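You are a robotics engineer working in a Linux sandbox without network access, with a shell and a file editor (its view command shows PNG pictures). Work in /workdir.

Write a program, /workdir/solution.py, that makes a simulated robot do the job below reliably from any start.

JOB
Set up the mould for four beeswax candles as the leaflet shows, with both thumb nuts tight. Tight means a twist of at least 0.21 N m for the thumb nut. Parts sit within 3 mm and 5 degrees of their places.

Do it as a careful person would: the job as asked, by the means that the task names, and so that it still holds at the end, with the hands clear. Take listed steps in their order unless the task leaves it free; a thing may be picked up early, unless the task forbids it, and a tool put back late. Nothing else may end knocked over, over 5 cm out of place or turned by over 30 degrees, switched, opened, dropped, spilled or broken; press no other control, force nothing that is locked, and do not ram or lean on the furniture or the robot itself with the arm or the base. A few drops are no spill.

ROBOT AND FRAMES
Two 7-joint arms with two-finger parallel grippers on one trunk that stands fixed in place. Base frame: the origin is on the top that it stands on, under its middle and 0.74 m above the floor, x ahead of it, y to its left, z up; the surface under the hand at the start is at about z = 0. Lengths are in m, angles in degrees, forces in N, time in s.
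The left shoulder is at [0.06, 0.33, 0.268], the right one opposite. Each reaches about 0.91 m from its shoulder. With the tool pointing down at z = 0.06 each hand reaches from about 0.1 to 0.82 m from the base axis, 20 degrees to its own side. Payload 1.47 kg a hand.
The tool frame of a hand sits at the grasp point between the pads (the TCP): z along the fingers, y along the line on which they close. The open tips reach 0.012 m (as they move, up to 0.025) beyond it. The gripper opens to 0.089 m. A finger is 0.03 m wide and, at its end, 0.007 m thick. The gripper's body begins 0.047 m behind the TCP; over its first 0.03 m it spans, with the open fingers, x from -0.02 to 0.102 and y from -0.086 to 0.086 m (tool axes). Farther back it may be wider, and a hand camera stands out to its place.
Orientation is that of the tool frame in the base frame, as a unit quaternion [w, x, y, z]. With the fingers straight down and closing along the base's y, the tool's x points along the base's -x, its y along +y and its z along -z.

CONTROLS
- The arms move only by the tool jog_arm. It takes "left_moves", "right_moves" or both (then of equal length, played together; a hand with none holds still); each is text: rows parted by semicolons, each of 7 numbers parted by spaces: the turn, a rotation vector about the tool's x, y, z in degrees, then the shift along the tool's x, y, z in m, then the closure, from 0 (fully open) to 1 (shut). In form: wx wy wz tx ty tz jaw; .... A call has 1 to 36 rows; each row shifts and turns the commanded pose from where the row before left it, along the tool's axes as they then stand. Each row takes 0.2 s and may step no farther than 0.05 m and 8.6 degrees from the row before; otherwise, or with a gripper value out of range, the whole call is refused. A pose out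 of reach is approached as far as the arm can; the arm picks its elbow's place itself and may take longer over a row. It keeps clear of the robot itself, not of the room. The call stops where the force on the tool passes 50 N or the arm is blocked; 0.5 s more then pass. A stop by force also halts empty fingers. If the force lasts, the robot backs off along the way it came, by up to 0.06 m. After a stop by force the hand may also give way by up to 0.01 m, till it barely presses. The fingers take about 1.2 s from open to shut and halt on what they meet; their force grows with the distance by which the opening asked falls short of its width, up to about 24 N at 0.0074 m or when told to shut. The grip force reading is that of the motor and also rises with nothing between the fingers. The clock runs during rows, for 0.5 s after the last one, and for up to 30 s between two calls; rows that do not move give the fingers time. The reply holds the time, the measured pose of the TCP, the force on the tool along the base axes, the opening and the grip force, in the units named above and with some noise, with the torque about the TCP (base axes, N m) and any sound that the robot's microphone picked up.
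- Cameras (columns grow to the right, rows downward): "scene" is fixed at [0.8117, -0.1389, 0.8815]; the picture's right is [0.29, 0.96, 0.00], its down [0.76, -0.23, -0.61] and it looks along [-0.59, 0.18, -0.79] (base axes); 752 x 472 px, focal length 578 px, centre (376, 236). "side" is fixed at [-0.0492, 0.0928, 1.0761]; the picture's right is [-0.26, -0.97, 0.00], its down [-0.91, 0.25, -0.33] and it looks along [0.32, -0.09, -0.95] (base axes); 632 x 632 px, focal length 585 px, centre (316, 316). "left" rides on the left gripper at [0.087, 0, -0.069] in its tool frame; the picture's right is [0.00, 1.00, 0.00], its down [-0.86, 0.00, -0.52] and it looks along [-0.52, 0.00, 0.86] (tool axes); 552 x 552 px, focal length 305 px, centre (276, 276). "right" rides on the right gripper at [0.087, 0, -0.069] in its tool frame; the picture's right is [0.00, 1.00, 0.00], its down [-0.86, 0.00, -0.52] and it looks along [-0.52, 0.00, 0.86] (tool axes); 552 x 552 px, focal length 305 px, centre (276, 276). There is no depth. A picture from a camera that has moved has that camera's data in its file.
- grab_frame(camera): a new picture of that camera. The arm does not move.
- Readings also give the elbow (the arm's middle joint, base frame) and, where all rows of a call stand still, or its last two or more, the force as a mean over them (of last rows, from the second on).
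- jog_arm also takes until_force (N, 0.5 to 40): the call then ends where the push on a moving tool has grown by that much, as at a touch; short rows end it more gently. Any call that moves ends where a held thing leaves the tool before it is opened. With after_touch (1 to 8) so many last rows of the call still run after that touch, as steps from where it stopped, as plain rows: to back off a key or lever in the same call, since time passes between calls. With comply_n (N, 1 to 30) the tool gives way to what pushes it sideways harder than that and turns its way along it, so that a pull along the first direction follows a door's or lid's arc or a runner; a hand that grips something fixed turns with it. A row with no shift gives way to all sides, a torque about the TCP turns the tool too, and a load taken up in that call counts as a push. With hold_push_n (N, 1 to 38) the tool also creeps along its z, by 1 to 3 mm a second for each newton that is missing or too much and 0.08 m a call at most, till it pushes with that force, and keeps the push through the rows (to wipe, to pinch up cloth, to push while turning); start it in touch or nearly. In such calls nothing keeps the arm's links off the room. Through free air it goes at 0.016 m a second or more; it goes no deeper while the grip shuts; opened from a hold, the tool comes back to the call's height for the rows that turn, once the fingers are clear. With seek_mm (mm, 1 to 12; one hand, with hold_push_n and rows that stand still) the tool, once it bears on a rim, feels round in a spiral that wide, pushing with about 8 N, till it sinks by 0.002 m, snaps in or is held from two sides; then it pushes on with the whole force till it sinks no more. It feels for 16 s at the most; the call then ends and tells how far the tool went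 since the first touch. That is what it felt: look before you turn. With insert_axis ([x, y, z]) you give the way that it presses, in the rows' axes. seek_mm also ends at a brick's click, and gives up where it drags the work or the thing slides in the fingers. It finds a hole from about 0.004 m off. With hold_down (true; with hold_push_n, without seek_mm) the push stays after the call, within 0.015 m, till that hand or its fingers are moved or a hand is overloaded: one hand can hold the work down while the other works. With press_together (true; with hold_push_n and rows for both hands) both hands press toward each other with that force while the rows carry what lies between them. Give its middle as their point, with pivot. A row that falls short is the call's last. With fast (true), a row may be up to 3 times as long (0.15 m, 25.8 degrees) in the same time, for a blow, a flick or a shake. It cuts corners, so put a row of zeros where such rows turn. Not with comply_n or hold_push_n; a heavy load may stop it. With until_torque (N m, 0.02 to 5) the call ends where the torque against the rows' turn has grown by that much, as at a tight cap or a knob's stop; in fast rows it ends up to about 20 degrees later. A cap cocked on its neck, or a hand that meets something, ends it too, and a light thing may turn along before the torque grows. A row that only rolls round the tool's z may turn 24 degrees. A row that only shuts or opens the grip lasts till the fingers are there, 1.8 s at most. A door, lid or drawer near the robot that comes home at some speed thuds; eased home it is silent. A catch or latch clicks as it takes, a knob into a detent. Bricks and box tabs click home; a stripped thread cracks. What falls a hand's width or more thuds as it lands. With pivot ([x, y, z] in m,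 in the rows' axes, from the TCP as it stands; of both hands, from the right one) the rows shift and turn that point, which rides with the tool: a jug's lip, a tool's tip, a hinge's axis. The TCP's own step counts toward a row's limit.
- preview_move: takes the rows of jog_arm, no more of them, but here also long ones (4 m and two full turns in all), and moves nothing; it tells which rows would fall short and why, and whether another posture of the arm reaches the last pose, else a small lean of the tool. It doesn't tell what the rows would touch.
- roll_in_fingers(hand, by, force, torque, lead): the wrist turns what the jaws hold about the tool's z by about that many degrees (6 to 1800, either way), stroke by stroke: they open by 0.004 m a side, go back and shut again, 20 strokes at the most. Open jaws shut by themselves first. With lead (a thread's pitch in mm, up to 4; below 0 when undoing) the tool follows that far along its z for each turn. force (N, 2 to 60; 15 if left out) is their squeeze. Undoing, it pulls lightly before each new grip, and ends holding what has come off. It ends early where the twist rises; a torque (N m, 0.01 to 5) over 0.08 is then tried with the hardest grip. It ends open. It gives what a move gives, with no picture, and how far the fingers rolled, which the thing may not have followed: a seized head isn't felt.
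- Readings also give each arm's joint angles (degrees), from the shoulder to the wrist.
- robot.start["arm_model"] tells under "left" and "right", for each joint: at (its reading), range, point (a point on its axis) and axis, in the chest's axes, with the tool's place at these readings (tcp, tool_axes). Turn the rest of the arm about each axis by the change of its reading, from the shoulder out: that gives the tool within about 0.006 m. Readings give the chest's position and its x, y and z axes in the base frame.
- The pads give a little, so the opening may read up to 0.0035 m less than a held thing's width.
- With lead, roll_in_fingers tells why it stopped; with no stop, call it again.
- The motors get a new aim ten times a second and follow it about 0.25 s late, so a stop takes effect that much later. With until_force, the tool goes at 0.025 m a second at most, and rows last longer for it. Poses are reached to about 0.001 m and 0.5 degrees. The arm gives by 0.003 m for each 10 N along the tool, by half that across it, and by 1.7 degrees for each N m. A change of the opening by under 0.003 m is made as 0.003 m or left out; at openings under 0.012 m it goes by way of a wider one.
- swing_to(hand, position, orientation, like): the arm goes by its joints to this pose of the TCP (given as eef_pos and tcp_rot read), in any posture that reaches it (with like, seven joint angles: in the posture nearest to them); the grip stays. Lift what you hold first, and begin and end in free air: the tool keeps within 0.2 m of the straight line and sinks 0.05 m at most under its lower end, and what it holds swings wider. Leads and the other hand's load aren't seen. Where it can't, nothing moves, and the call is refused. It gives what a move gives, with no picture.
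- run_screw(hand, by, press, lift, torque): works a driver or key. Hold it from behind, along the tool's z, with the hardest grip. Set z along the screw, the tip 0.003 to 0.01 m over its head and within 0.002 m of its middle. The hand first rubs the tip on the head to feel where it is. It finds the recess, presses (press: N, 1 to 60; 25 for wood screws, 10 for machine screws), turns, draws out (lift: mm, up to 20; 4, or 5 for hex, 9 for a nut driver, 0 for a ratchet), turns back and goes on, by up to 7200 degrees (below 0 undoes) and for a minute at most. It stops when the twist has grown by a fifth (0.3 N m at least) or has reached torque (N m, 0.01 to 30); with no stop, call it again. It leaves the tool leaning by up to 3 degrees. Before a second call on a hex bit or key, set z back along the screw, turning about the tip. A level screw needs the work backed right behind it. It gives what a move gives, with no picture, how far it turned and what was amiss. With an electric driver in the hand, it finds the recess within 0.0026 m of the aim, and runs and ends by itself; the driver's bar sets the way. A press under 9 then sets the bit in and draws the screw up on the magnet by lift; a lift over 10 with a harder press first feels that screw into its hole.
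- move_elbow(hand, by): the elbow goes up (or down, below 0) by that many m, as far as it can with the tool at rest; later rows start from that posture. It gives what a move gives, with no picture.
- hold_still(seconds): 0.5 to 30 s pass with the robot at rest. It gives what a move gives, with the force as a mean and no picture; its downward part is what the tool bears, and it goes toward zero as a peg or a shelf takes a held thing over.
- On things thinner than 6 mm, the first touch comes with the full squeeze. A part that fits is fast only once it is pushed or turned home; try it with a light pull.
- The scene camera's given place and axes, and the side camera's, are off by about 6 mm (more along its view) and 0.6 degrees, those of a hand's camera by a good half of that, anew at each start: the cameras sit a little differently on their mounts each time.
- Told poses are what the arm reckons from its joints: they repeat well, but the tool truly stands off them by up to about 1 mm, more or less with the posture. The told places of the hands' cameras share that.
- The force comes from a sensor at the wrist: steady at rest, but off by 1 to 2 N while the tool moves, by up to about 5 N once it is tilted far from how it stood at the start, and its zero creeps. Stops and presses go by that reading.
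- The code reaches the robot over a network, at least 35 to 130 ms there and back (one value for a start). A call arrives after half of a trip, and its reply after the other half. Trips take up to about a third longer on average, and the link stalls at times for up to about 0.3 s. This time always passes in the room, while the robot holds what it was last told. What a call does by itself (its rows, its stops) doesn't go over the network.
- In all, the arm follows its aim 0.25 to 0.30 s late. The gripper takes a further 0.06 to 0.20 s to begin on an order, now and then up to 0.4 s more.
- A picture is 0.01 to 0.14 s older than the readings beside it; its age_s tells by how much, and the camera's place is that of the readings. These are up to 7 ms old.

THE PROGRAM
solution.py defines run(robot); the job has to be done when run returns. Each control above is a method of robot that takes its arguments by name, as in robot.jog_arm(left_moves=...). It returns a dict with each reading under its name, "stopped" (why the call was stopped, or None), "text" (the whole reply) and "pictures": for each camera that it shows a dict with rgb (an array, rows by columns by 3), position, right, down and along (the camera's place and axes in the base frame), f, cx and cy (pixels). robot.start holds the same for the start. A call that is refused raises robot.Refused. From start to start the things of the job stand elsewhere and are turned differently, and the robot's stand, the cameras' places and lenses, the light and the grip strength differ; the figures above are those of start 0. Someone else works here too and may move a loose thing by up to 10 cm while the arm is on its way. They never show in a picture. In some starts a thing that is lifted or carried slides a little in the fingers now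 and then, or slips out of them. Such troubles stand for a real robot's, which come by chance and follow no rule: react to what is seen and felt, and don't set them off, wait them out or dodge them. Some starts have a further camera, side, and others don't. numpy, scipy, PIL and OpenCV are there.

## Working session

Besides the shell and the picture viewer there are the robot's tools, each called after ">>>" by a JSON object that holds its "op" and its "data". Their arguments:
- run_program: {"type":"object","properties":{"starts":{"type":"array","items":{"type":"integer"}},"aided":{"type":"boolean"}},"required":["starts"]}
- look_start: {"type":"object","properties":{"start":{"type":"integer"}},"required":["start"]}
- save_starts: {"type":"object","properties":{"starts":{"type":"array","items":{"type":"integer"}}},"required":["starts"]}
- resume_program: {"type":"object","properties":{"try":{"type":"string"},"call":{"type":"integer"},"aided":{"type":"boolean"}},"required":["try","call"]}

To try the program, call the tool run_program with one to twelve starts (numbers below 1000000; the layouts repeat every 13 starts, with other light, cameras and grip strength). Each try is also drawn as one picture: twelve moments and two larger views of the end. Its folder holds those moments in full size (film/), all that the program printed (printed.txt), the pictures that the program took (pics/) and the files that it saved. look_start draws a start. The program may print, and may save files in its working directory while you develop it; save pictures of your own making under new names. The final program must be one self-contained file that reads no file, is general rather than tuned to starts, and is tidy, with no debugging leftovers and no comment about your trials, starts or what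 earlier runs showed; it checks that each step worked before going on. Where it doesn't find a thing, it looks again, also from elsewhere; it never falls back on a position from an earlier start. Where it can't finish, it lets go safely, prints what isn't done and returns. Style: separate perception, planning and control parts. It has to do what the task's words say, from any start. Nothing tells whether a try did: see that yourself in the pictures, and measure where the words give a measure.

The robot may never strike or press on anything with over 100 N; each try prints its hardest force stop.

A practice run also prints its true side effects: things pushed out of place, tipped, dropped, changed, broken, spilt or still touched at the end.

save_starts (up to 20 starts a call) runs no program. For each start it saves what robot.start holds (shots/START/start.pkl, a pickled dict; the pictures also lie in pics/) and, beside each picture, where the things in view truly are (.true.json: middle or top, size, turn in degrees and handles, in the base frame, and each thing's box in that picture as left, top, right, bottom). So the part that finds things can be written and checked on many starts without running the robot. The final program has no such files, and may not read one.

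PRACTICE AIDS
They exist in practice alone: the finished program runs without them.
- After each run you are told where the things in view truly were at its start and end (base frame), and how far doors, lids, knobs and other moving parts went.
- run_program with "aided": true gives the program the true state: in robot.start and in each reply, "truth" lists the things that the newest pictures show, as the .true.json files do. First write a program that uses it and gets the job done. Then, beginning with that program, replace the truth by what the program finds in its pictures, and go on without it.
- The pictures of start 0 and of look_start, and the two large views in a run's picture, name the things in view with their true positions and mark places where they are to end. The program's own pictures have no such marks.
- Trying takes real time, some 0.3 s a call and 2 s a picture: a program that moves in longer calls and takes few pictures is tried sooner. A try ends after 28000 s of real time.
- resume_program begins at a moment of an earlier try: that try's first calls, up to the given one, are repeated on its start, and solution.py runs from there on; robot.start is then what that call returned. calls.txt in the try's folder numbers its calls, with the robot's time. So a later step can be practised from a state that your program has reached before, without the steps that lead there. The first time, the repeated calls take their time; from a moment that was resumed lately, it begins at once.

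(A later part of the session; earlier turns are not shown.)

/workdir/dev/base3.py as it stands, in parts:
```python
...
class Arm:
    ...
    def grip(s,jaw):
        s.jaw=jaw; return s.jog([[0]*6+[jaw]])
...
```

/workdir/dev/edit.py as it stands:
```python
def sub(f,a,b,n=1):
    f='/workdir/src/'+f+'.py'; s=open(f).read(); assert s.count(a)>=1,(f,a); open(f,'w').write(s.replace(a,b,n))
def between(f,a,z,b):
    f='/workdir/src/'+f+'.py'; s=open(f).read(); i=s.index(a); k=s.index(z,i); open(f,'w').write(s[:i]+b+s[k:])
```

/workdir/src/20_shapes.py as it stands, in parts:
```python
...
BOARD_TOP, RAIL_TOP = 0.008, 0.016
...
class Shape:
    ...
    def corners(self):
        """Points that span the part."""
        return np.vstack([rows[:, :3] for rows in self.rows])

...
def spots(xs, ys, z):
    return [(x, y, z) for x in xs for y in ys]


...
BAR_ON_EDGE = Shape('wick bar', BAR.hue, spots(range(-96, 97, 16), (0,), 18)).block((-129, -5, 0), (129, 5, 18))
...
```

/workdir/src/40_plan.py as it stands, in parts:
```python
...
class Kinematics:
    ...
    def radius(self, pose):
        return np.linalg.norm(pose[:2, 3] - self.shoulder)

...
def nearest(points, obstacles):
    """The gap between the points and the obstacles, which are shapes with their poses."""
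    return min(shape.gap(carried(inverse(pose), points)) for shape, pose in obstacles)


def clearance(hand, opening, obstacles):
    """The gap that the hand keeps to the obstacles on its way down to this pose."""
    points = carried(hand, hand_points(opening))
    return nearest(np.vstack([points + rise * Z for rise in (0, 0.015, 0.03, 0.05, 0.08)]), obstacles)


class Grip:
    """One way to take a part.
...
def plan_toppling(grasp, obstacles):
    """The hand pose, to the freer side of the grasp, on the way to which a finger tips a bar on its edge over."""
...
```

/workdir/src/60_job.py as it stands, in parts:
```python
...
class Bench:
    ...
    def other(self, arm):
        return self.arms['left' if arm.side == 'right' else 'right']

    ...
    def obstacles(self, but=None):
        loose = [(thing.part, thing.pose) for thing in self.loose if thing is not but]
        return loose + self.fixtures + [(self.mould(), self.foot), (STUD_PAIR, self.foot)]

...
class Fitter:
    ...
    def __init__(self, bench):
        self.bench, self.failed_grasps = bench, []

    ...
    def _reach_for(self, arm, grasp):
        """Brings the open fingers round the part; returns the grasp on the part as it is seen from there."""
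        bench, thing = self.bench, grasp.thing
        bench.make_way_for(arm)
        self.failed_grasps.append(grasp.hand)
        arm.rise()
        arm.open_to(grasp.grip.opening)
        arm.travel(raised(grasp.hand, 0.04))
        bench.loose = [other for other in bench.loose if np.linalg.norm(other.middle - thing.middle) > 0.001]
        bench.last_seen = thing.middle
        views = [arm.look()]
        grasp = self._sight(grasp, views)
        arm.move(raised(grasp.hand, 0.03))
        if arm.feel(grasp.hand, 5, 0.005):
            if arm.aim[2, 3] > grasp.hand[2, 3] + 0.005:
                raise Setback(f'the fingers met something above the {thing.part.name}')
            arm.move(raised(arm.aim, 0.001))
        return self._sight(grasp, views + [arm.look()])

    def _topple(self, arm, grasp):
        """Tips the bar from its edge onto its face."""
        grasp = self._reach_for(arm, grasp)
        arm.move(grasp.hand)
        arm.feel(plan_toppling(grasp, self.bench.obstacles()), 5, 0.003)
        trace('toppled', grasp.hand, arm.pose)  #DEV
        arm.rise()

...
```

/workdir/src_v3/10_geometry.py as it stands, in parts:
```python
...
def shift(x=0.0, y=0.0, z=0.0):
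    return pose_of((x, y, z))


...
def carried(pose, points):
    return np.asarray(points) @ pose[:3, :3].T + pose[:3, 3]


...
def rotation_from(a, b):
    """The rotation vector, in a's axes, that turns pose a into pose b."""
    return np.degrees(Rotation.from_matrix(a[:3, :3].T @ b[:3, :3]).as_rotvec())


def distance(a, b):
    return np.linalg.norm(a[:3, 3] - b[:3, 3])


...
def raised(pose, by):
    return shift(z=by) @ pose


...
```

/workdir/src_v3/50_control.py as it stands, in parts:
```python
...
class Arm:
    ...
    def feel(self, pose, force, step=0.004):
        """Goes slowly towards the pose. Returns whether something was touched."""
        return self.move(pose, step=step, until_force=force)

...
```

```bash
cd /workdir; cat src/40_plan.py
```

```text
# ======================================================================================
# Planning: postures, grasps and hand poses
# ======================================================================================
MIRROR = {'left': 1, 'right': -1}
SHOULDER = np.array([0.06, 0.33])
# With the wrist flipped over, a hand pointing down reaches close to its own arm's base.
FLIP_PATH = ((0, -25, 0, 120, 0, 85, -90), (-30, -12, 35, 110, 50, 35, -80), (-65, 8, 80, 102, 100, -15, -70),
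             (-100, 22, 120, 108, 135, -60, -60), (-110, 31, 128, 117, 155, -84, -58))
SWING_RADII = (0.215, 0.48)
CLEAR_HEIGHT = 0.165
FINGER_HALF_WIDTH = 0.015
# The undersides of the gripper's body, camera, box and wrist: from x, to x, half width and z, in the tool frame.
HAND_FACES = ((-0.025, 0.025, 0.05, -0.047), (0.07, 0.102, 0.021, -0.055), (-0.057, -0.025, 0.018, -0.077),
              (-0.036, 0.07, 0.045, -0.1), (-0.05, 0.05, 0.05, -0.17))


class Kinematics:
    """The arm's joints, as the robot describes them."""

    def __init__(self, start, side):
        model = start['arm_model'][side]
        self.mirror = MIRROR[side]
        self.at, self.axes = np.array(model['at']), unit(np.array(model['axis']))
        self.low, self.high = (np.array(model['range']) + (2, -2)).T
        self.points = np.array(model['point']) + start['chest position']
        self.tool = pose_of(np.array(model['tcp']) + start['chest position'], np.array(model['tool_axes']).T)
        self.shoulder = SHOULDER * (1, self.mirror)

    def forward(self, joints):
        """The hand's pose, and each joint's point and axis."""
        pose, points, axes = np.eye(4), [], []
        for point, axis, change in zip(self.points, self.axes, joints - self.at):
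            points.append(carried(pose, point))
            axes.append(pose[:3, :3] @ axis)
            pose = pose @ turn(axis, change, point)
        return pose @ self.tool, np.array(points), np.array(axes)

    def posture(self, hand):
        """Joint angles with the wrist flipped that come nearest to the pose, and whether they reach it."""
        bearing = self.mirror * self.bearing(hand)
        roll = wrapped(self.mirror * hand_yaw(hand) - bearing + 20)
        joints, ease = np.array([-60 - bearing, 18, 70, 135, 155, -45, roll]), np.array([1, 1, 1, 1, 0.1, 1, 1])
        for _ in range(80):
            pose, points, axes = self.forward(joints)
            miss = np.r_[hand[:3, 3] - pose[:3, 3], 0.3 * pose[:3, :3] @ np.radians(rotation_from(pose, hand))]
            if np.linalg.norm(miss) < 1e-4:
                return joints, True
            slopes = np.vstack([np.cross(axes, pose[:3, 3] - points).T, 0.3 * axes.T]) * ease
            step = np.degrees(ease * np.linalg.solve(slopes.T @ slopes + 1e-5 * np.eye(7), slopes.T @ miss))
            joints += step * min(1, 12 / np.abs(step).max())
            joints[6] = wrapped(joints[6])
            ease[:6] *= (self.low < joints)[:6] & (joints < self.high)[:6]
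            joints[:6] = np.clip(joints, self.low, self.high)[:6]
        return joints, False

    def bearing(self, pose):
        return np.degrees(np.arctan2(*(pose[:2, 3] - self.shoulder)[::-1]))

    def radius(self, pose):
        return np.linalg.norm(pose[:2, 3] - self.shoulder)

    def has_room(self, hand):
        """Whether the wrist and the hand's camera stay far enough from the arm's own base."""
        return (self.radius(hand @ shift(z=-0.21)) > (0.175 if hand[2, 3] < 0.085 else 0.147)
                and self.radius(hand @ shift(x=0.1)) > 0.15)

    def swing_point(self, hand):
        """The pose, moved in or out to where the arm can swing to and from."""
        radius = self.radius(hand)
        return shift(*unit(hand[:2, 3] - self.shoulder) * (np.clip(radius, *SWING_RADII) - radius)) @ hand


def hand_points(opening):
    """Points on the fingers and their links, and under the gripper's body and what that carries, in the tool frame."""
    inner, tip = opening / 2, finger_reach(opening)
    pad = [(0, 0), (0.007, 0), (0.007, 0.008), (0.013, 0.009), (0, 0.012), (0.014, 0.02), (0, 0.024), (0.014, 0.034), (0, 0.04)]
    link = np.linspace((inner + 0.018, tip - 0.045), (0.054 + 0.37 * opening, -0.036 - 0.36 * opening), 6)
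    half = [(x, inner + out, tip - back) for x in np.linspace(-1, 1, 7) * FINGER_HALF_WIDTH for out, back in pad]
    half += [(x, y, z) for x in (-0.008, 0, 0.008) for y, z in link]
    for low, high, width, z in HAND_FACES:
        half += [(x, y, z) for x in np.linspace(low, high, 8) for y in np.linspace(0, width, 7)]
    return np.vstack([np.array(half) * (1, side, 1) for side in (-1, 1)])


def nearest(points, obstacles):
    """The gap between the points and the obstacles, which are shapes with their poses."""
    return min(shape.gap(carried(inverse(pose), points)) for shape, pose in obstacles)


def clearance(hand, opening, obstacles):
    """The gap that the hand keeps to the obstacles on its way down to this pose."""
    points = carried(hand, hand_points(opening))
    return nearest(np.vstack([points + rise * Z for rise in (0, 0.015, 0.03, 0.05, 0.08)]), obstacles)


class Grip:
    """One way to take a part.

    It has the part's width there, the opening for it, the finger tips' height over the part's underside,
    and the leans to try. It lies so far along a long or a lying part, at these yaws from its length.
    Only grips of a low cost leave the hand room to seat the part.
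    """

    def __init__(self, width, opening, tips, leans, along=0.0, yaws=(0, 180), cost=0):
        self.width, self.opening, self.tips, self.leans = width, opening, tips, leans
        self.along, self.yaws, self.cost = along, yaws, cost


UPRIGHT, LYING, FLIPPED, ON_EDGE = 'upright', 'lying', 'flipped', 'on edge'
ANY_LEAN, ENDWISE, ALONG = (0, 12, -15, -30, -45), (90, -90), (0, 0.03, -0.03, 0.06, -0.06, 0.085, -0.085)
AWKWARD = 4
GRIPS = {
    (TUBE, UPRIGHT): [Grip(0.040, 0.060, 0.046, (0, 4, 8)), Grip(0.040, 0.056, 0.058, (0, 4, 8), cost=1),
                      Grip(0.040, 0.050, 0.064, (0, -15, -30, 15), cost=AWKWARD)],
    (PAN, UPRIGHT): [Grip(0.054, 0.074, -0.005, (0, 6, 12)), Grip(0.054, 0.074, 0.001, (0, 6, 12), cost=1)]
    + [Grip(0.054, 0.064, 0.004, (0, -15, 15), along, cost=AWKWARD) for along in ALONG],
    (NUT, UPRIGHT): [Grip(0.027, 0.044, 0.0015, (0, 5, 8, 11, 14)), Grip(0.027, 0.035, 0.004, (0, -15, -30), cost=AWKWARD)],
    (BAR, UPRIGHT): [Grip(0.018, 0.036, -0.005, (0, 6, 12)), Grip(0.018, 0.036, 0.001, (0, 6, 12), cost=1)]
    + [Grip(0.018, 0.028, 0.002, (0, -15, 15), along, cost=AWKWARD) for along in ALONG],
    (BAR, ON_EDGE): [Grip(0.010, 0.024, 0.0135, (0, -15, 15), along) for along in ALONG[:5]],
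    (PIN, UPRIGHT): [Grip(0.015, 0.032, 0.092, (0, 4, 8))],
    (TUBE, LYING): [Grip(0.040, opening, 0.006, (25, 20) + ANY_LEAN, along, cost=cost)
                    for opening, along, cost in ((0.058, 0.05, 0), (0.05, 0.04, 1), (0.05, 0.065, 1), (0.05, 0.015, 2))]
    + [Grip(0.040, 0.05, 0.014, ANY_LEAN, 0.04, cost=2), Grip(0.080, 0.089, 0.006, ANY_LEAN, 0.04, ENDWISE, 2)],
    (PIN, LYING): [Grip(0.015, 0.028, 0.002, leans, along, yaws) for leans, along, yaws in (
        ((24, 20), 0.099, (0,)), ((-24, -35), 0.099, (180,)), ((0, 12, -12), 0.105, (0, 180)),
        ((-24, -35), 0.112, (0,)), ((24,), 0.112, (180,)))]
    + [Grip(0.004, 0.016, tips, (0,), along, cost=2) for tips, along in ((0.003, 0.07), (0.0045, 0.045))],
    (NUT, LYING): [Grip(0.027, 0.039, 0.006, (24, 20) + ANY_LEAN, 0.013), Grip(0.027, 0.034, 0.009, ANY_LEAN, 0.009, cost=3)]
    + [Grip(0.014, 0.024, tips, ANY_LEAN, 0.007, ENDWISE, cost) for tips, cost in ((0.004, 2), (0.016, 3))],
    (NUT, FLIPPED): [Grip(0.027, 0.039, 0.001, (20,) + ANY_LEAN), Grip(0.014, 0.024, 0.0105, (0,), cost=3)]}
RADII = {TUBE: 0.020, PIN: 0.0074, NUT: 0.013}
LEAST_RIGHTING_LEAN = 20


def attitude(thing):
    if thing.rest.looks is BAR_ON_EDGE:
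        return ON_EDGE
    rise = thing.pose[2, 2]
    return LYING if abs(rise) < 0.7 else UPRIGHT if rise > 0 or thing.part is not NUT else FLIPPED


class Grasp:
    """A grip on a thing by one arm, at a yaw and a lean, with the thing that far off the pads' middle."""

    def __init__(self, side, thing, grip, yaw, lean, offset):
        self.side, self.thing, self.grip, self.yaw, self.lean, self.offset = side, thing, grip, yaw, lean, offset
        self.part, self.attitude = thing.part, attitude(thing)
        self.frame = self._frame()
        tips = max(grip.tips, min(grip.tips, 0.001) + FINGER_HALF_WIDTH * np.sin(np.radians(abs(lean))))
        self.hand = (self.frame @ turn(Z, yaw * (self.attitude == LYING)) @ hand_down((offset, 0, tips), 0, lean)
                     @ shift(z=-finger_reach(grip.width)))

    def _frame(self):
        """Under the gripped spot with z upwards; a lying part's top points along -x."""
        pose, axis = self.thing.pose, self.thing.pose[:3, 2]
        if self.attitude == LYING:
            up = unit(Z - axis[2] * axis)
            under = carried(pose, self.grip.along * Z) - RADII[self.part] * up
            return pose_of(under, np.column_stack([-axis, np.cross(axis, up), up]))
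        up = axis * np.sign(axis[2])
        yaw = self.yaw + (heading(pose) if self.part in (PAN, BAR) else 0)
        under = self.thing.middle - self.part.middle[2] * up + self.grip.along * pose[:3, 0]
        return shift(*under) @ turn(unit(np.cross(Z, up)), angle_between(Z, up)) @ turn(Z, yaw)

    def on(self, thing):
        """The same grasp on the thing as it was seen anew."""
        return Grasp(self.side, thing, self.grip, self.yaw, self.lean, self.offset)

    @property
    def pads(self):
        """The middle of the pads' hold, in the tool frame."""
        return (finger_reach(self.grip.width) - 0.011) * Z

    @property
    def rights(self):
        """Whether leaning the hand back gives a tipped part a quarter turn towards upright."""
        return (self.side == 'left' and self.lean >= LEAST_RIGHTING_LEAN and not self.offset
                and (self.attitude == FLIPPED or self.attitude == LYING and self.yaw == 0))

    @property
    def can_seat(self):
        handy = self.attitude == UPRIGHT and self.grip.cost < AWKWARD and not self.offset
        return handy or self.part is PIN and self.rights


def grasp_options(thing, side, kinematics):
    """All grasps of one arm on the thing, each with its cost."""
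    pointing = attitude(thing) != LYING and thing.part not in (PAN, BAR)
    liked = kinematics.bearing(thing.pose) + 180 if pointing and thing.part is not PIN else -90 * kinematics.mirror
    for grip in GRIPS.get((thing.part, attitude(thing)), ()):
        offsets = (0, 0.009, -0.009) if thing.part in RADII and not thing.rest.racked else (0,)
        for yaw, lean, offset in product(liked + np.arange(0, 360, 15) if pointing else grip.yaws, grip.leans, offsets):
            grasp = Grasp(side, thing, grip, yaw, lean, offset)
            cost = (grip.cost + 2 * AWKWARD * bool(offset) + abs(wrapped(hand_yaw(grasp.hand) - liked)) / 90
                    + 10 * kinematics.radius(grasp.hand))
            if grasp.attitude == UPRIGHT:
                yield cost + abs(lean) / 8 + abs(grip.along) / 0.02, grasp
            else:
                yield cost + (-lean / 8 if grasp.rights else 8 + abs(lean) / 20), grasp


def plan_grasp(thing, arms, obstacles, failed):
    """The best grasp on the thing that is unlike the failed hand poses, or None; arms maps sides to kinematics."""
    things = [thing]
    if thing.part is TUBE and attitude(thing) == LYING:
        things.append(copy.copy(thing))
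        things[1].pose = thing.pose @ turn(Y, 180, TUBE.middle)
    underside = carried(thing.pose, thing.part.corners())[:, 2].min()
    ground = [(GROUND, shift(z=BOARD_TOP if thing.rest.racked else max(underside - 0.001, 0) * (underside > 0.004)))]
    options = [option for side in arms for thing in things for option in grasp_options(thing, side, arms[side])]
    best, least = None, np.inf
    for cost, grasp in sorted(options, key=lambda option: option[0]):
        hand, kinematics = grasp.hand, arms[grasp.side]
        if cost >= least or not kinematics.has_room(hand) or kinematics.radius(hand) > 0.62 or any(
                distance(hand, other) < 0.008 and np.linalg.norm(rotation_from(hand, other)) < 12 for other in failed):
            continue
        gap = clearance(hand, grasp.grip.opening, obstacles)
        cost += max(0, 0.006 - gap) / 0.001
        if (gap > 0.001 and cost < least and clearance(hand, grasp.grip.width, ground) > -0.001
                and all(kinematics.posture(raised(hand, rise))[1] for rise in (0.05, 0))):
            best, least = grasp, cost
    return best


def plan_way_out(hand, body, obstacles):
    """Hand poses that take a part from under whatever hangs over it; body is the part's points in the base frame."""
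    def merit(aside):
        way = np.vstack([np.linspace(0.006 * Z, 0.006 * Z + aside, 6), np.linspace(aside + 0.012 * Z, aside + 0.1 * Z, 15)])
        gap = nearest((body + way[:, None]).reshape(-1, 3), obstacles)
        if aside.any():
            gap = min(gap, *(clearance(shift(*part * aside) @ raised(hand, 0.006), 0.04, obstacles) for part in (0.5, 1)))
        return min(gap, 0.0005) - 0.02 * np.linalg.norm(aside)

    asides = [0 * X] + [carried(turn(Z, yaw), far * X) for far in (0.015, 0.03, 0.045) for yaw in range(0, 360, 30)]
    return raised(hand, 0.006), shift(*max(asides, key=merit)) @ raised(hand, 0.006)


def plan_toppling(grasp, obstacles):
    """The hand pose, to the freer side of the grasp, on the way to which a finger tips a bar on its edge over."""
    def room(change):
        body = carried(change @ grasp.thing.pose, BAR_ON_EDGE.corners())
        return min(clearance(change @ grasp.hand, grasp.grip.opening, obstacles), nearest(body, obstacles))

    return max((shift(*side * grasp.hand[:3, 1] + 0.002 * Z) for side in (0.024, -0.024)), key=room) @ grasp.hand


def plan_seating(part, held, seat, yaw):
    """The hand pose, at about that yaw, that puts a part held in this way at its seat."""
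    level = hand_down((0, 0, 0), yaw)
    axis = (level @ held)[:3, 2]
    hand = turn(unit(np.cross(axis, Z)), angle_between(axis, Z)) @ level
    if part in (PAN, BAR):
        hand = turn(Z, wrapped(heading(seat) - heading(hand @ held), 180)) @ hand
    return shift(*(seat[:3, 3] - (hand @ held)[:3, 3])) @ hand


def plan_setting_down(grasp, held, foot, obstacles):
    """The hand pose that rests a held part on the free table in front of the mould.

    A grasp that rights the part turns it by a quarter. A part that stays lying points to the robot's left,
    which suits a righting grasp. An upright pin cannot stand, so it is laid down as far as the hand can lean.
    """
    tilt = 90 if grasp.rights else 60 if grasp.attitude == UPRIGHT and grasp.part is PIN else 0
    yaw = 180 * bool(tilt) + 180 * (grasp.side == 'right' and grasp.attitude != LYING)
    hand = turn(Z, heading(foot) + yaw) @ turn(Y, tilt) @ inverse(grasp.frame) @ grasp.hand
    body = carried(hand @ held, grasp.part.corners())
    lowest = min(body[:, 2].min(), carried(hand, hand_points(grasp.grip.width))[:, 2].min())
    middle = np.r_[carried(hand @ held, grasp.part.middle)[:2], lowest]

    def room(spot):
        change = shift(*(spot - middle))
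        return min(clearance(change @ hand, grasp.grip.opening, obstacles), nearest(carried(change, body), obstacles), 0.03)

    free_table = [carried(foot, (x, y, 0)) for y in (0.135, 0.12, 0.15, 0.105) for x in (0, -0.03, 0.03, -0.06)]
    return shift(*(max(free_table, key=room) - middle)) @ hand
```

```bash
cd /workdir; cat src/50_control.py; cat dev/f.py; cat dev/quiet.py; cat dev/chaos.py
```

```text
# ======================================================================================
# Control: one arm
# ======================================================================================
FULL_OPENING = 0.089
ROWS_PER_CALL = 36


class Setback(Exception):
    """A step did not work as it should; it may be tried again. It tells where a part got lost, if one did."""

    def __init__(self, reason, lost_at=None):
        super().__init__(reason)
        self.lost_at = lost_at


class OutOfReach(Setback):
    """The arm would not or could not get to a pose."""


class Unfinished(Exception):
    """A step has failed for good."""


class Arm:
    """Moves one arm. Rows are steps from the commanded pose, which is kept as the aim.

    While it holds a part, grasp tells how that was taken and held is its pose in the tool frame.
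    """

    def __init__(self, robot, side):
        self.robot, self.side, self.mirror = robot, side, MIRROR[side]
        self.reply = robot.start
        self.kinematics, self.camera = Kinematics(robot.start, side), Camera()
        self.aim, self.jaw = self.pose, 0.0
        self.grasp = self.held = None

    def _reading(self, name):
        return np.array(self.reply[f'{self.side}_{name}'], float)

    @property
    def pose(self):
        return pose_of(self._reading('eef_pos'), Rotation.from_quat(np.roll(self._reading('tcp_rot'), -1)).as_matrix())

    @property
    def opening(self):
        return float(self._reading('grip_width'))

    @property
    def twist(self):
        """The torque that resists a clockwise turn, seen from above."""
        return self._reading('ft_torque')[2]

    def look(self):
        picture = self.robot.grab_frame(camera=self.side)['pictures'][self.side]
        keep(self, picture)  #DEV
        return View(picture, self._reading('eef_pos'), self.opening, self.camera)

    def _call(self, control, **arguments):
        """Runs a control. Returns whether it ended early in a way that its arguments asked for."""
        try:
            self.reply = getattr(self.robot, control)(**arguments)
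        except self.robot.Refused as refusal:
            raise OutOfReach(f'the {self.side} arm refused a move: {refusal}') from None
        stopped = self.reply['stopped'] or ''
        heard(self, control, arguments)  #DEV
        if stopped:
            self.aim = self.pose
        if self.grasp and ('left the tool' in stopped or self.opening < self.grasp.grip.width - 0.006):
            name, self.grasp, self.aim = self.grasp.part.name, None, self.pose
            raise Setback(f'the {name} slipped out of the fingers', self.pose[:3, 3])
        if stopped and 'asked' not in stopped and 'seek_mm' not in arguments:
            raise Setback(f'the {self.side} arm was stopped: {stopped}')
        return bool(stopped)

    def _rows(self, poses, step):
        rows, start = [], self.aim
        for goal in poses:
            rotation = rotation_from(start, goal)
            count = int(max(distance(start, goal) / step, np.linalg.norm(rotation) / 8, 1) + 0.999)
            stride = (goal[:3, 3] - start[:3, 3]) / count
            for k in range(count):
                axes = start[:3, :3] @ Rotation.from_rotvec(np.radians(rotation) * k / count).as_matrix()
                rows.append([*rotation / count, *stride @ axes, self.jaw])
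            start = goal
        return rows

    def _still(self, count):
        return [[0] * 6 + [self.jaw]] * count

    def _jog(self, rows, **options):
        text = '; '.join(' '.join(f'{value:.6f}' for value in row) for row in rows)
        return self._call('jog_arm', **{f'{self.side}_moves': text}, **options)

    def move(self, *poses, step=0.04, settle=False, **options):
        """Goes straight through the poses. Returns whether an asked-for touch ended the move."""
        rows = self._rows(poses, step) + self._still(2 * settle)
        for first in range(0, len(rows), ROWS_PER_CALL):
            if self._jog(rows[first:first + ROWS_PER_CALL], **options):
                return True
        self.aim = poses[-1]
        miss = distance(self.pose, self.aim)
        if miss > 0.0013 or np.linalg.norm(rotation_from(self.pose, self.aim)) > 0.7:
            trace('miss', ((self.pose - self.aim)[:3, 3] / MM).round(1), rotation_from(self.pose, self.aim).round(1))  #DEV
            self.aim = self.pose
        if miss > 0.006:
            raise OutOfReach(f'the {self.side} arm fell short of a pose')
        return False

    def allow_for_lag(self):
        """Takes the held part's measured place as the one aimed at, so that the next move makes up the difference."""
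        aimed, reached = (self.aim @ self.held)[:3, 3], (self.pose @ self.held)[:3, 3]
        self.aim = shift(*reached) @ turn(Z, hand_yaw(self.pose) - hand_yaw(self.aim)) @ shift(*-aimed) @ self.aim

    def feel(self, pose, force, step=0.004):
        """Goes slowly towards the pose. Returns whether something was touched."""
        return self.move(pose, step=step, until_force=force)

    def swing(self, pose, joints):
        orientation = np.roll(Rotation.from_matrix(pose[:3, :3]).as_quat(), 1)
        self._call('swing_to', hand=self.side, position=pose[:3, 3].tolist(),
                   orientation=orientation.tolist(), like=[float(angle) for angle in joints])
        self.aim = pose

    def flip_wrist(self):
        for joints in FLIP_PATH:
            self.swing(self.kinematics.forward(joints)[0], joints)

    def above_all(self, hand):
        """The pose, raised till the fingers and what they hold clear all the work."""
        points = hand_points(self.opening)
        if self.grasp:
            points = np.vstack([points, carried(self.held, self.grasp.part.corners())])
        return raised(hand, max(0, CLEAR_HEIGHT - carried(hand, points)[:, 2].min()))

    def _top(self, hand):
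        """A pose over this one from which the arm can swing freely, with the joint angles for it."""
        for pose in (hand, hand_down(hand[:3, 3], hand_yaw(hand))):
            top = self.kinematics.swing_point(self.above_all(pose))
            joints, reached = self.kinematics.posture(top)
            if reached:
                break
        return top, joints

    def rise(self):
        """Goes straight up a little, then on to where the arm can swing freely."""
        top, _ = self._top(self.aim)
        if distance(top, self.aim) > 0.002:
            self.move(raised(self.aim, min(0.03, top[2, 3] - self.aim[2, 3])), top)

    def travel(self, hand):
        """Goes over the top of all the work to the pose."""
        self.rise()
        top, joints = self._top(hand)
        try:
            self.swing(top, joints)
        except OutOfReach:
            for yaw in (hand_yaw(self.aim), hand_yaw(top)):
                detour = hand_down((0.38, 0.2 * self.mirror, 0.3), yaw)
                trace('DETOUR', detour)  #DEV
                self.swing(detour, self.kinematics.posture(detour)[0])
            self.swing(top, joints)
        if not np.allclose(top, hand, atol=1e-4):
            self.move(hand, settle=True)

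    def open_to(self, opening):
        self.grasp, self.jaw = None, 1 - opening / FULL_OPENING
        self._jog(self._still(1))

    def shut(self):
        self.jaw = 1.0
        self._jog(self._still(1))

    def resting_twist(self):
        """The mean of a few readings of the twist, with the hand at rest."""
        twists = []
        for _ in range(3):
            self._jog(self._still(1))
            twists.append(self.twist)
        return np.mean(twists)

    def roll(self, degrees, **options):
        """Turns the hand about its own axis, clockwise seen from above. Returns whether a torque ended it."""
        count = int(abs(degrees) / 22.5 + 0.999) or 1
        goal = self.aim @ turn(Z, degrees)
        resisted = self._jog([[0, 0, degrees / count, 0, 0, 0, self.jaw]] * count, **options)
        self.aim = self.pose if resisted else goal
        return resisted

    def seek_hole(self, force, radius):
        """Presses down and feels round till the held part sinks in."""
        self._jog(self._still(3), hold_push_n=force, seek_mm=radius / MM, insert_axis=(-self.aim[2, :3]).tolist())
        self.aim = self.pose
def experiment(j,robot):
    j.find_parts(); b=j.bench; f=j.fitter; rng=np.random.default_rng(int(b.foot[0,3]*1e6)); done=0
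    for n in range(10):
        for _ in range(6):
            try:
                g=f._choose(BAR); arm=b.arms[g.side]
                if g.attitude==ON_EDGE: f._topple(arm,g); done+=1; continue
                f._take(arm,g); break
            except Setback as s:
                trace('SETBACK',s)
                if s.lost_at is not None: b.last_seen=s.lost_at
        if n==9 or done>=3: break
        spot=(0.45,0.40); yaw=-90
        try:
            hand=hand_down((*spot,0.2),yaw); arm.travel(hand); r=rng.uniform(30,75); z=rng.uniform(0.09,0.15)
            roll=max((r,-r),key=lambda r:(hand@turn(X,r))[0,2])
            p=hand_down((*spot,z),yaw)@turn(X,roll)
            arm.move(hand@turn(X,roll),p); trace('drop',round(r),round(z,2))
            arm.open_to(0.05); arm.move(raised(arm.aim,0.01)@turn(X,-roll*0.6)); arm.move(hand)
        except Setback as s: trace('SETBACK',s); arm.grasp and arm.open_to(0.04)
        b.last_seen=np.array([*spot,0.01])
    if arm.grasp: f.set_down(arm)
    j.clear_hands()
def print(*a):
    import builtins
    if not str(a[0]).startswith('Setback'): builtins.print(*a)
_RATES=globals().get('RATES',dict(tube=0.25,pan=0.55,nut=0.35,bar=0.55,pin=0.25)); _PLAN={}; _RNG=[]
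_rise0,_swing0,_take0=Arm.rise,Arm.swing,Fitter._take
def _drop(arm,to):
    g=arm.grasp; arm.grasp=None; _PLAN.clear(); arm.jaw=1-min(0.089,g.grip.width+0.012)/0.089
    try: arm.move(to,step=0.03)
    except Setback: pass
    trace('INJECTED',g.part.name,arm.aim)
    raise Setback(f'the {g.part.name} slipped out of the fingers (injected)',arm.aim[:3,3])
def _take1(self,grasp):
    if not _RNG: _RNG.append(np.random.default_rng(int(abs(self.bench.foot[0,3])*1e7)%100000+globals().get('SEED',0)))
    rng=_RNG[0]; _PLAN.clear()
    if rng.random()<(_RATES.get(grasp.part.name.split()[-1],0) if grasp.thing.rest.racked else 0.1):
        _PLAN.update({'lift':rng.uniform(0.3,1)} if rng.random()<0.5 else {'swing':rng.uniform(0.05,0.9)})
    return _take0(self,grasp)
def _rise1(arm):
    if arm.grasp and 'lift' in _PLAN:
        top,_=arm._top(arm.aim); a=arm.aim; f=_PLAN['lift']; low=raised(a,0.03)
        m=pose_of(low[:3,3]*(1-f)+f*top[:3,3],a[:3,:3]); arm.move(low,m); _drop(arm,raised(m,0.02))
    _rise0(arm)
def _swing1(arm,pose,joints):
    if arm.grasp and 'swing' in _PLAN and distance(pose,arm.aim)>0.1:
        a=arm.aim; f=_PLAN['swing']; m=pose_of(a[:3,3]*(1-f)+f*pose[:3,3],a[:3,:3]@Rotation.from_rotvec(np.radians(rotation_from(a,pose))*f).as_matrix())
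        m=arm.kinematics.swing_point(m); _swing0(arm,m,arm.kinematics.posture(m)[0]); _drop(arm,shift(*(0.05*unit(pose[:3,3]-a[:3,3])))@m)
    _swing0(arm,pose,joints)
Arm.rise,Arm.swing,Fitter._take=_rise1,_swing1,_take1
_fill0=Job.fill
def _fill1(j,places):
    for _ in range(3):
        try: return _fill0(j,places)
        except Unfinished as u:
            trace('GAVE UP',u); print('GAVE UP',u)
            if places[0].part not in(TUBE,PIN) or j.fitter.holder(): raise
            j.bench.built.append([p for p in places if p not in j.bench.built][0]); places=[p for p in places if p not in j.bench.built]
            if not places: return
Job.fill=_fill1
Job.check=lambda j: None
```

```bash
cd /workdir; cat src/10_geometry.py src/20_shapes.py
```

```text
"""Sets up the four-candle mould: tubes, pouring pan, thumb nuts, wick bar and wick pins."""
import copy
from itertools import product

import cv2
import numpy as np
from scipy.ndimage import gaussian_filter1d, maximum_filter
from scipy.spatial.transform import Rotation

# ======================================================================================
# Geometry. Poses are 4 x 4 matrices, lengths are in m and angles in degrees.
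# ======================================================================================
MM = 0.001
X, Y, Z = np.eye(3)


def pose_of(position=(0, 0, 0), rotation=np.eye(3)):
    pose = np.eye(4)
    pose[:3, :3], pose[:3, 3] = rotation, position
    return pose


def shift(x=0.0, y=0.0, z=0.0):
    return pose_of((x, y, z))


def turn(axis, degrees, about=(0, 0, 0)):
    rotation = Rotation.from_rotvec(np.radians(degrees) * np.asarray(axis, float)).as_matrix()
    return pose_of(about - rotation @ about, rotation)


def inverse(pose):
    return pose_of(-pose[:3, :3].T @ pose[:3, 3], pose[:3, :3].T)


def carried(pose, points):
    return np.asarray(points) @ pose[:3, :3].T + pose[:3, 3]


def nudges(steps, about):
    """Poses for rows of (shift, rotation vector in degrees), turning about a point."""
    steps = np.atleast_2d(steps)
    poses = np.tile(np.eye(4), (len(steps), 1, 1))
    poses[:, :3, :3] = Rotation.from_rotvec(np.radians(steps[:, 3:6])).as_matrix()
    poses[:, :3, 3] = steps[:, :3] + about - poses[:, :3, :3] @ about
    return poses


def unit(vectors):
    return vectors / np.maximum(np.linalg.norm(vectors, axis=-1, keepdims=True), 1e-12)


def wrapped(degrees, period=360):
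    return (degrees + period / 2) % period - period / 2


def heading(pose):
    return np.degrees(np.arctan2(pose[1, 0], pose[0, 0]))


def angle_between(a, b):
    return np.degrees(np.arccos(np.clip(unit(a) @ unit(b), -1, 1)))


def rotation_from(a, b):
    """The rotation vector, in a's axes, that turns pose a into pose b."""
    return np.degrees(Rotation.from_matrix(a[:3, :3].T @ b[:3, :3]).as_rotvec())


def distance(a, b):
    return np.linalg.norm(a[:3, 3] - b[:3, 3])


def level_distance(a, b):
    return np.linalg.norm(a[:2, 3] - b[:2, 3])


def raised(pose, by):
    return shift(z=by) @ pose


def at_height(pose, z):
    return raised(pose, z - pose[2, 3])


def hand_down(position, yaw, lean=0.0):
    """A hand pose with the fingers down, leaning away from the hand's camera."""
    return shift(*position) @ turn(Z, yaw) @ turn(Y, 180 - lean)


def hand_yaw(pose):
    return np.degrees(np.arctan2(-pose[0, 1], pose[1, 1]))


def finger_reach(opening):
    """How far the finger tips reach beyond the TCP."""
    return np.sqrt(0.055 ** 2 - (opening / 2 - 0.009) ** 2) - 0.030


# ======================================================================================
# The parts. Each has its origin under its middle, z up and x along its length.
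# ======================================================================================
CELLS = (-0.072, -0.024, 0.024, 0.072)
STUDS = (-0.114, 0.114)
FOOT_TOP, PLUG_TOP, TUBE_TOP, PAN_TOP, END_WALL_TOP = 0.016, 0.025, 0.096, 0.100, 0.108
THREAD_START, NUT_TOP, BAR_TOP, STUD_TOP = 0.1078, 0.1143, 0.1243, 0.126
BOARD_TOP, RAIL_TOP = 0.008, 0.016
NUT_PITCH, PIN_SHAFT = 0.00125, 0.0965


class Shape:
    """A part's edges with the faces that meet in each, and patches that show its hue; all in mm.

    A hue is (log red/green, log green/blue). Windows are the shapes of holes that a camera can look through.
    """

    def __init__(self, name, hue=None, patches=((0, 0, 0),)):
        self.name, self.hue, self.patches = name, hue, np.array(patches, float) * MM
        self.rows, self.barrels, self.blocks, self.windows = [], [], [], []

    def _add(self, points, tangents, face_a, face_b, outline_only):
        parts = np.broadcast_arrays(points * MM, tangents, face_a, face_b)
        self.rows.append(np.column_stack([*parts, np.full(len(points), outline_only)]))
        return self

    def line(self, a, b, face_a, face_b, outline_only=False):
        a, b = np.array(a, float), np.array(b, float)
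        count = max(2, int(np.linalg.norm(b - a) / 5))
        along = (np.arange(count)[:, None] + 0.5) / count
        return self._add(a + along * (b - a), unit(b - a), face_a, face_b, outline_only)

    def ring(self, x, z, radius, slopes, outline_only=False):
        """A level circle between two faces whose normals rise by the given angles."""
        angles = np.linspace(0, 2 * np.pi, int(np.clip(radius * 2.5, 16, 40)), endpoint=False)
        outward = np.column_stack([np.cos(angles), np.sin(angles), 0 * angles])
        faces = [outward * np.cos(slope) + Z * np.sin(slope) for slope in np.radians(slopes)]
        return self._add(outward * radius + (x, 0, z), np.cross(Z, outward), *faces, outline_only)

    def hole(self, x, bottom, top, radius):
        return self.ring(x, top, radius, (90, 90)).ring(x, bottom, radius, (-90, -90))

    def barrel(self, x, bottom, top, radius):
        self.barrels.append(np.array([x, bottom, top, radius]) * MM)
        return self

    def disc(self, bottom, top, radius):
        self.ring(0, top, radius, (0, 90)).ring(0, bottom, radius, (0, -90))
        return self.barrel(0, bottom, top, radius)

    def block(self, low, high, outline_only=False):
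        corners = np.array([low, high], float)
        self.blocks.append(corners * MM)
        for k in range(3):
            i, j = (k + 1) % 3, (k + 2) % 3
            for side_i, side_j in np.ndindex(2, 2):
                ends = corners.copy()
                ends[:, i], ends[:, j] = corners[side_i, i], corners[side_j, j]
                if ends[1, k] - ends[0, k] > 7:
                    faces = np.eye(3)[[i, j]] * [[2 * side_i - 1], [2 * side_j - 1]]
                    self.line(*ends, *faces, outline_only)
        return self

    def edges(self, eye):
        """Points, tangents and outward directions of the edges seen from the eye."""
        rows = np.vstack(self.rows)
        sight = unit(eye - rows[:, :3])
        facing = [(rows[:, k:k + 3] * sight).sum(1) > 0.03 for k in (6, 9)]
        rows = rows[np.where(rows[:, 12], facing[0] ^ facing[1], facing[0] | facing[1])]
        found = [np.column_stack([rows[:, :6], rows[:, 6:9] + rows[:, 9:12]])]
        for x, bottom, top, radius in self.barrels:
            away = np.hypot(eye[0] - x, eye[1])
            if away < 1.3 * radius:
                continue
            count = max(2, int((top - bottom) / 0.004))
            heights = bottom + (np.arange(count) + 0.5) / count * (top - bottom)
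            for side in (-1, 1):
                angle = np.arctan2(eye[1], eye[0] - x) + side * np.arccos(radius / away)
                outward = np.array([np.cos(angle), np.sin(angle), 0])
                points = x * X + radius * outward + heights[:, None] * Z
                found.append(np.column_stack(np.broadcast_arrays(points, Z, outward)))
        found = np.vstack(found)
        found = found[~self._hidden(found[:, :3], eye)]
        return found[:, :3], found[:, 3:6], found[:, 6:9]

    @property
    def middle(self):
        corners = self.corners()
        return (corners.min(0) + corners.max(0)) / 2

    def corners(self):
        """Points that span the part."""
        return np.vstack([rows[:, :3] for rows in self.rows])

    def skin(self):
        """Points on the part's edges and round its barrels."""
        rings = [(x + radius * np.cos(angle), radius * np.sin(angle), z) for x, bottom, top, radius in self.barrels
                 for z in np.arange(bottom, top, 0.005) for angle in np.arange(0, 2 * np.pi, 0.005 / radius)]
        return np.vstack([self.corners(), np.reshape(rings, (-1, 3))])

    def gap(self, points):
        """How far the nearest of the points stays from the part; below 0 inside it."""
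        beyond = [np.maximum(low - points, points - high) for low, high in self.blocks]
        beyond += [np.column_stack([np.hypot(points[:, 0] - x, points[:, 1]) - radius,
                                    np.maximum(bottom - points[:, 2], points[:, 2] - top)])
                   for x, bottom, top, radius in self.barrels]
        return min((np.linalg.norm(np.maximum(b, 0), axis=1) + np.minimum(b.max(1), 0)).min() for b in beyond)

    def _hidden(self, points, eye):
        rays = unit(eye - points) + 1e-9
        hidden = np.zeros(len(points), bool)
        for low, high in self.blocks:
            near, far = (low + 0.1 * MM - points) / rays, (high - 0.1 * MM - points) / rays
            enters, leaves = np.minimum(near, far).max(1), np.maximum(near, far).min(1)
            hidden |= leaves > np.maximum(enters, 0)
        for x, bottom, top, radius in self.barrels:
            with np.errstate(invalid='ignore'):
                offsets, level = points[:, :2] - (x, 0), (rays[:, :2] ** 2).sum(1)
                middle = -(offsets * rays[:, :2]).sum(1) / level
                half = np.sqrt(middle ** 2 - ((offsets ** 2).sum(1) - (0.97 * radius) ** 2) / level)
                ends = (np.array([[bottom + 0.1 * MM], [top - 0.1 * MM]]) - points[:, 2]) / rays[:, 2]
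                enters = np.maximum(np.maximum(middle - half, ends.min(0)), 0)
                hidden |= np.minimum(middle + half, ends.max(0)) > enters
        return hidden


def spots(xs, ys, z):
    return [(x, y, z) for x in xs for y in ys]


def make_plugs():
    shape = Shape('plugs', (0.8, 0.15), spots(np.array(CELLS) / MM, (-8, 0, 8), 25))
    for x in np.array(CELLS) / MM:
        shape.ring(x, 16, 16.4, (0, -90), True).barrel(x, 16, 21.6, 16.4)
        shape.ring(x, 21.6, 16.4, (0, 37), True).ring(x, 25.1, 13.8, (37, 90), True)
    return shape


def make_foot():
    shape = Shape('mould foot', (-0.19, 0.16), spots(range(-120, 121, 15), (-33, 33), 16))
    return shape.block((-130, -40, 0), (130, 40, 16), True)


def make_tube(hue=None):
    """A tube is grey where it mirrors the room, but takes on the hue of what it stands on."""
    shape = Shape('tube', hue, [(0, 0, z) for z in (12, 26, 40, 54, 68)])
    return shape.disc(0, 80, 20).hole(0, 0, 80, 16.6)


def make_pan():
    shape = Shape('pouring pan', (0.72, 0.78), spots(range(-120, 121, 15), (-19, 19), 4))
    shape.block((-129, -27, 0), (129, 27, 4))
    for x in CELLS + STUDS:
        shape.hole(x / MM, 0, 4, 15 if x in CELLS else 4.5)
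    shape.windows = [Shape('window').ring(x / MM, 2, 14, (90, 90)) for x in CELLS]
    for side in (-1, 1):
        shape.block((-98, side * 25.75 - 1.25, 4), (98, side * 25.75 + 1.25, 17))
        shape.block((side * 96.75 - 1.25, -24.5, 4), (side * 96.75 + 1.25, 24.5, 12))
    return shape


def make_nut_disc():
    shape = Shape('thumb nut', (0.33, 0.7), spots((-7, 7), (-7, 0, 7), 9) + spots((0,), (-9, 9), 9))
    return shape.disc(4, 14, 13.4)


def make_collar(shape):
    return shape.ring(0, 0, 7, (0, -90)).barrel(0, 0, 4, 7)


def make_bar():
    shape = Shape('wick bar', (0.22, 0.32), spots(range(-96, 97, 16), (-5, 5), 10))
    shape.block((-129, -9, 0), (129, 9, 10))
    for x in CELLS + STUDS:
        shape.hole(x / MM, 0, 10, 2.5 if x in CELLS else 4.5)
    return shape


def make_point(shape, top):
    """Adds a pin's point and its shaft up to that height."""
    shape.ring(0, 0, 0.4, (-22, -90), True).ring(0, 2, 1.2, (-10, -34), True).ring(0, 4, 2, (0, -22), True)
    return shape.barrel(0, 4, top, 1.9)


def make_pin_head():
    shape = Shape('wick pin', (0.9, 0.16), spots((-3, 3), (-3, 3), 108) + spots((0,), (0,), 102))
    shape.barrel(0, 96.5, 111, 7.4).ring(0, 96.5, 7.4, (0, -90), True)
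    return shape.ring(0, 111, 7.4, (0, 30)).ring(0, 114, 5.6, (30, 90))


def make_leaflet():
    return Shape('leaflet', (0, 0), spots(range(-200, 201, 20), (8,), 0)).block((-210, 0, -1), (210, 328, 0), True)


def assembly(pieces):
    """One shape from (shape, x, z) triples."""
    whole = Shape('mould')
    for shape, x, z in pieces:
        whole.rows += [rows + np.r_[x, 0, z, [0] * 10] for rows in shape.rows]
        whole.barrels += [barrel + (x, z, z, 0) for barrel in shape.barrels]
        whole.blocks += [block + (x, 0, z) for block in shape.blocks]
    return whole


PLUGS, FOOT, TUBE, PAN, BAR = make_plugs(), make_foot(), make_tube(), make_pan(), make_bar()
NUT_DISC, NUT, NUT_COLLAR = make_nut_disc(), make_collar(make_nut_disc().hole(0, 0, 14, 4.1)), make_collar(Shape('collar'))
PIN_HEAD, PIN, PIN_POINT = make_pin_head(), make_point(make_pin_head(), 96.5), make_point(Shape('pin point'), 20)
GREY_TUBE = make_tube((0.12, 0.1))
BAR_ON_EDGE = Shape('wick bar', BAR.hue, spots(range(-96, 97, 16), (0,), 18)).block((-129, -5, 0), (129, 5, 18))
PIN_HOLE, LEAFLET = Shape('pin hole').ring(0, 96.5, 2.5, (90, 90)), make_leaflet()
STUD_PAIR = Shape('studs').barrel(-114, 16, 126, 4).barrel(114, 16, 126, 4)
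HOLDERS = {PIN: Shape('pin sleeve').barrel(0, -8, 45, 7.5), TUBE: Shape('tube peg').barrel(0, -8, 5, 15)}
LEAFLET_STAND = Shape('leaflet stand').block((-225, 0, -200), (225, 328, 0))
GROUND = Shape('ground').block((-900, -900, -200), (900, 900, 0))


class Place:
    """Where a part belongs on the foot, and the height at which it first meets what guides it there."""

    def __init__(self, part, x, z, entry):
        self.part, self.x, self.z, self.entry = part, x, z, entry

    def pose(self, foot):
        return foot @ shift(self.x, 0, self.z)
```

```bash
cd /workdir; cp -r src src_v4; cat > /tmp/e.py <<'EOF'
exec(open('/workdir/dev/edit.py').read())
sub('40_plan','''def plan_grasp(thing, arms, obstacles, failed):
''','''def is_spent(hand, failed):
    """Whether this hand pose has failed before, or several others that put the finger tips at the same spots."""
    alike = [other for other in failed if abs(hand[:3, 1] @ other[:3, 1]) > 0.978
             and distance(hand @ shift(z=0.02), other @ shift(z=0.02)) < 0.008]
    return len(alike) > 1 or any(np.linalg.norm(rotation_from(hand, other)) < 12 for other in alike)


def plan_grasp(thing, arms, obstacles, failed):
''')
sub('40_plan','''kinematics.radius(hand) > 0.62 or any(
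                distance(hand, other) < 0.008 and np.linalg.norm(rotation_from(hand, other)) < 12 for other in failed):
''','''kinematics.radius(hand) > 0.62 or is_spent(hand, failed):
''')
between('40_plan','def plan_toppling','def plan_seating','''def plan_toppling(grasp, obstacles, last_push):
    """The push with which a finger tips a bar on its edge over: to a free side, and not the last one's if it can be."""
    def merit(push):
        body = carried(shift(*push) @ grasp.thing.pose, BAR_ON_EDGE.corners())
        room = min(clearance(shift(*push) @ grasp.hand, grasp.grip.opening, obstacles), nearest(body, obstacles))
        return min(room, 0.001), -push @ last_push, room

    return max((side * grasp.hand[:3, 1] for side in (0.024, -0.024)), key=merit)


''')
sub('40_plan','Grip(0.010, 0.024, 0.0135,','Grip(0.010, 0.024, 0.0115,')
sub('60_job','self.bench, self.failed_grasps = bench, []','self.bench, self.failed_grasps, self.last_push = bench, [], np.zeros(3)')
sub('60_job','''        arm.feel(plan_toppling(grasp, self.bench.obstacles()), 5, 0.003)
''','''        self.last_push = plan_toppling(grasp, self.bench.obstacles(), self.last_push)
        arm.feel(shift(*self.last_push) @ raised(grasp.hand, 0.002), 7, 0.003)
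''')
sub('60_job','if arm.aim[2, 3] > grasp.hand[2, 3] + 0.005:','if arm.aim[2, 3] > grasp.hand[2, 3] + BOARD_TOP + 0.001:')
EOF
python3 /tmp/e.py; grep -n "def plan_toppling" -A12 src/40_plan.py; sed -i 's/def _take1(self,grasp)/def _take1(self,arm,grasp)/; s/return _take0(self,grasp)/return _take0(self,arm,grasp)/' dev/chaos.py; sed -i 's/f._take(arm,g); break/f._take(arm,g); break/' dev/f.py; dev/build.sh dev/quiet.py dev/f.py; cat dev/shim.py
```

```text
246:def plan_toppling(grasp, obstacles, last_push):
247-    """The push with which a finger tips a bar on its edge over: to a free side, and not the last one's if it can be."""
248-    def merit(push):
249-        body = carried(shift(*push) @ grasp.thing.pose, BAR_ON_EDGE.corners())
250-        room = min(clearance(shift(*push) @ grasp.hand, grasp.grip.opening, obstacles), nearest(body, obstacles))
251-        return min(room, 0.001), -push @ last_push, room
252-
253-    return max((side * grasp.hand[:3, 1] for side in (0.024, -0.024)), key=merit)
254-
255-
256-def plan_seating(part, held, seat, yaw):
257-    """The hand pose, at about that yaw, that puts a part held in this way at its seat."""
258-    level = hand_down((0, 0, 0), yaw)
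built 2014

import pickle as _pk
_LOG=[]; _T=[]; _NOW=[0]; _CK=[]; _RESTS=list(RACKED)+[r for v in ASTRAY.values() for r in v]; _START={}; _FIX=[LEAFLET_STAND,HOLDERS[PIN],HOLDERS[TUBE]]
np.set_printoptions(precision=2,suppress=True,linewidth=200)
def keep(arm,picture):
    p=dict(picture); p['rgb']=cv2.imencode('.png',p['rgb'])[1]
    _LOG.append(dict(tag=f't{_NOW[0]:.0f}',side=arm.side,pic=p,mount=arm.camera.mount,held=arm.held,part=arm.grasp and arm.grasp.part.name,read={k:v for k,v in arm.reply.items() if k not in('pictures','arm_model')}))
def _f(a):
    if isinstance(a,np.ndarray) and a.shape==(4,4):
        return '<'+' '.join(f'{v:.1f}' for v in a[:3,3]*1000)+'|'+' '.join(f'{v:.1f}' for v in rotation_from(np.eye(4),a))+'>'
    if isinstance(a,(list,tuple)): return '['+' '.join(map(_f,a))+']'
    if isinstance(a,(float,np.floating)): return f'{a:.4g}'
    return str(a)
def describe(t): return f'{t.part.name[-4:]}:{attitude(t)[:3]}{"R"*t.rest.racked}{(t.middle*1000).round().astype(int)}t{angle_between(t.pose[:3,2],Z):.0f}e{t.edges:.2f}h{t.hue:.1f}'
def trace(*a): _T.append(f't{_NOW[0]:.0f} p{len(_LOG)-1} '+' '.join(map(_f,a)))
def heard(arm,control,arguments):
    r=arm.reply; _NOW[0]=r['t']; s=r['stopped']
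    if s and 'asked' not in s: trace('STOP',arm.side,arm.pose,s[:200])
    if 'out of reach' in r['text']: trace('REACH',arm.side,arm.pose)
    for k,v in r.items():
        if 'sound' in k or 'heard' in k: trace('SOUND',k,v)
def _places(j): return j.tubes+j.pan+j.nuts+j.bar+j.pins
def checkpoint(j):
    b=j.bench; P=_places(j)
    if j.fitter.holder(): return
    _CK.append(dict(t=_NOW[0],foot=b.foot,built=[P.index(p) for p in b.built],z=[p.z for p in P],loose=[(_RESTS.index(t.rest),t.pose) for t in b.loose],
        fixtures=[(_FIX.index(s),p) for s,p in b.fixtures],arms={s:(a.camera.mount,a.aim,a.jaw) for s,a in b.arms.items()},walls={P.index(k):v for k,v in j.tightener.wall_heights.items()},
        steps=len(j.steps)+_START.get('cut',0),start=_START,last=b.last_seen))
    _pk.dump(_CK,open('ck.pkl','wb')); trace('CK',len(_CK)-1,len(b.built))
def _restore(j,c):
    b=j.bench; P=_places(j); b.foot=c['foot']; b.built=[P[i] for i in c['built']]; b.last_seen=c['last'] if c['last'].ndim==1 else c['last'][:3,3]
    for p,z in zip(P,c['z']): p.z=z
    for i,pose in c['loose']:
        t=object.__new__(Thing); t.rest=_RESTS[i]; t.part=t.rest.part; t.pose=pose; t.edges=t.hue=1; b.loose.append(t)
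    b.fixtures=[(_FIX[s],p) for s,p in c['fixtures']]
    for s,a in b.arms.items(): a.camera.mount,a.aim,a.jaw=c['arms'][s]
    j.tightener.wall_heights={P[k]:v for k,v in c['walls'].items()}; j.steps=j.steps[-c['steps']:]
_FAULTS=dict(globals().get('FAULTS',{})); _CARRIES={}; _swing=Arm.swing
def _faulty(arm,pose,joints):
    g=arm.grasp
    if g and distance(pose,arm.aim)>0.13 and g.attitude==UPRIGHT:
        n=g.part.name.split()[-1]; k=_CARRIES[n]=_CARRIES.get(n,-1)+1
        if (n,k) in _FAULTS:
            f=_FAULTS[n,k]; rng=np.random.default_rng(int(arm.aim[0,3]*1e5)%1000+k); f=rng.uniform(0.15,0.9) if f is None else f
            a=arm.aim; m=pose_of(a[:3,3]*(1-f)+f*pose[:3,3],a[:3,:3]@Rotation.from_rotvec(np.radians(rotation_from(a,pose))*f).as_matrix())
            _swing(arm,m,arm.kinematics.posture(m)[0]); arm.grasp=None; arm.jaw=1-(g.grip.width+0.012)/0.089
            arm.move(shift(*(0.06*unit(pose[:3,3]-a[:3,3])))@m,step=0.02); trace('INJECTED',n,arm.aim)
            raise Setback(f'the {g.part.name} slipped out of the fingers (injected)',arm.aim[:3,3])
    _swing(arm,pose,joints)
if _FAULTS: Arm.swing=_faulty
def run(robot):
    try:
        c=_pk.loads(RESUME) if 'RESUME' in globals() else None
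        if c: robot.start.update(c['start'])
        _START.update({k:robot.start[k] for k in('arm_model','chest position')})
        j=Job(robot)
        if c: _restore(j,c)
        if 'STOP_AFTER' in globals(): j.steps=j.steps[:len(j.steps)-8+STOP_AFTER]; _START['cut']=8-STOP_AFTER
        if 'experiment' in globals(): experiment(j,robot)
        else: j.do()
    except Exception:
        import traceback; trace('CRASH',traceback.format_exc()); print('CRASH',traceback.format_exc()[-400:])
    finally:
        open('trace.txt','w').write('\n'.join(_T)+'\n'); _pk.dump(_LOG,open('log.pkl','wb')); _pk.dump(_CK,open('ck.pkl','wb')); print('end t',_NOW[0])
```

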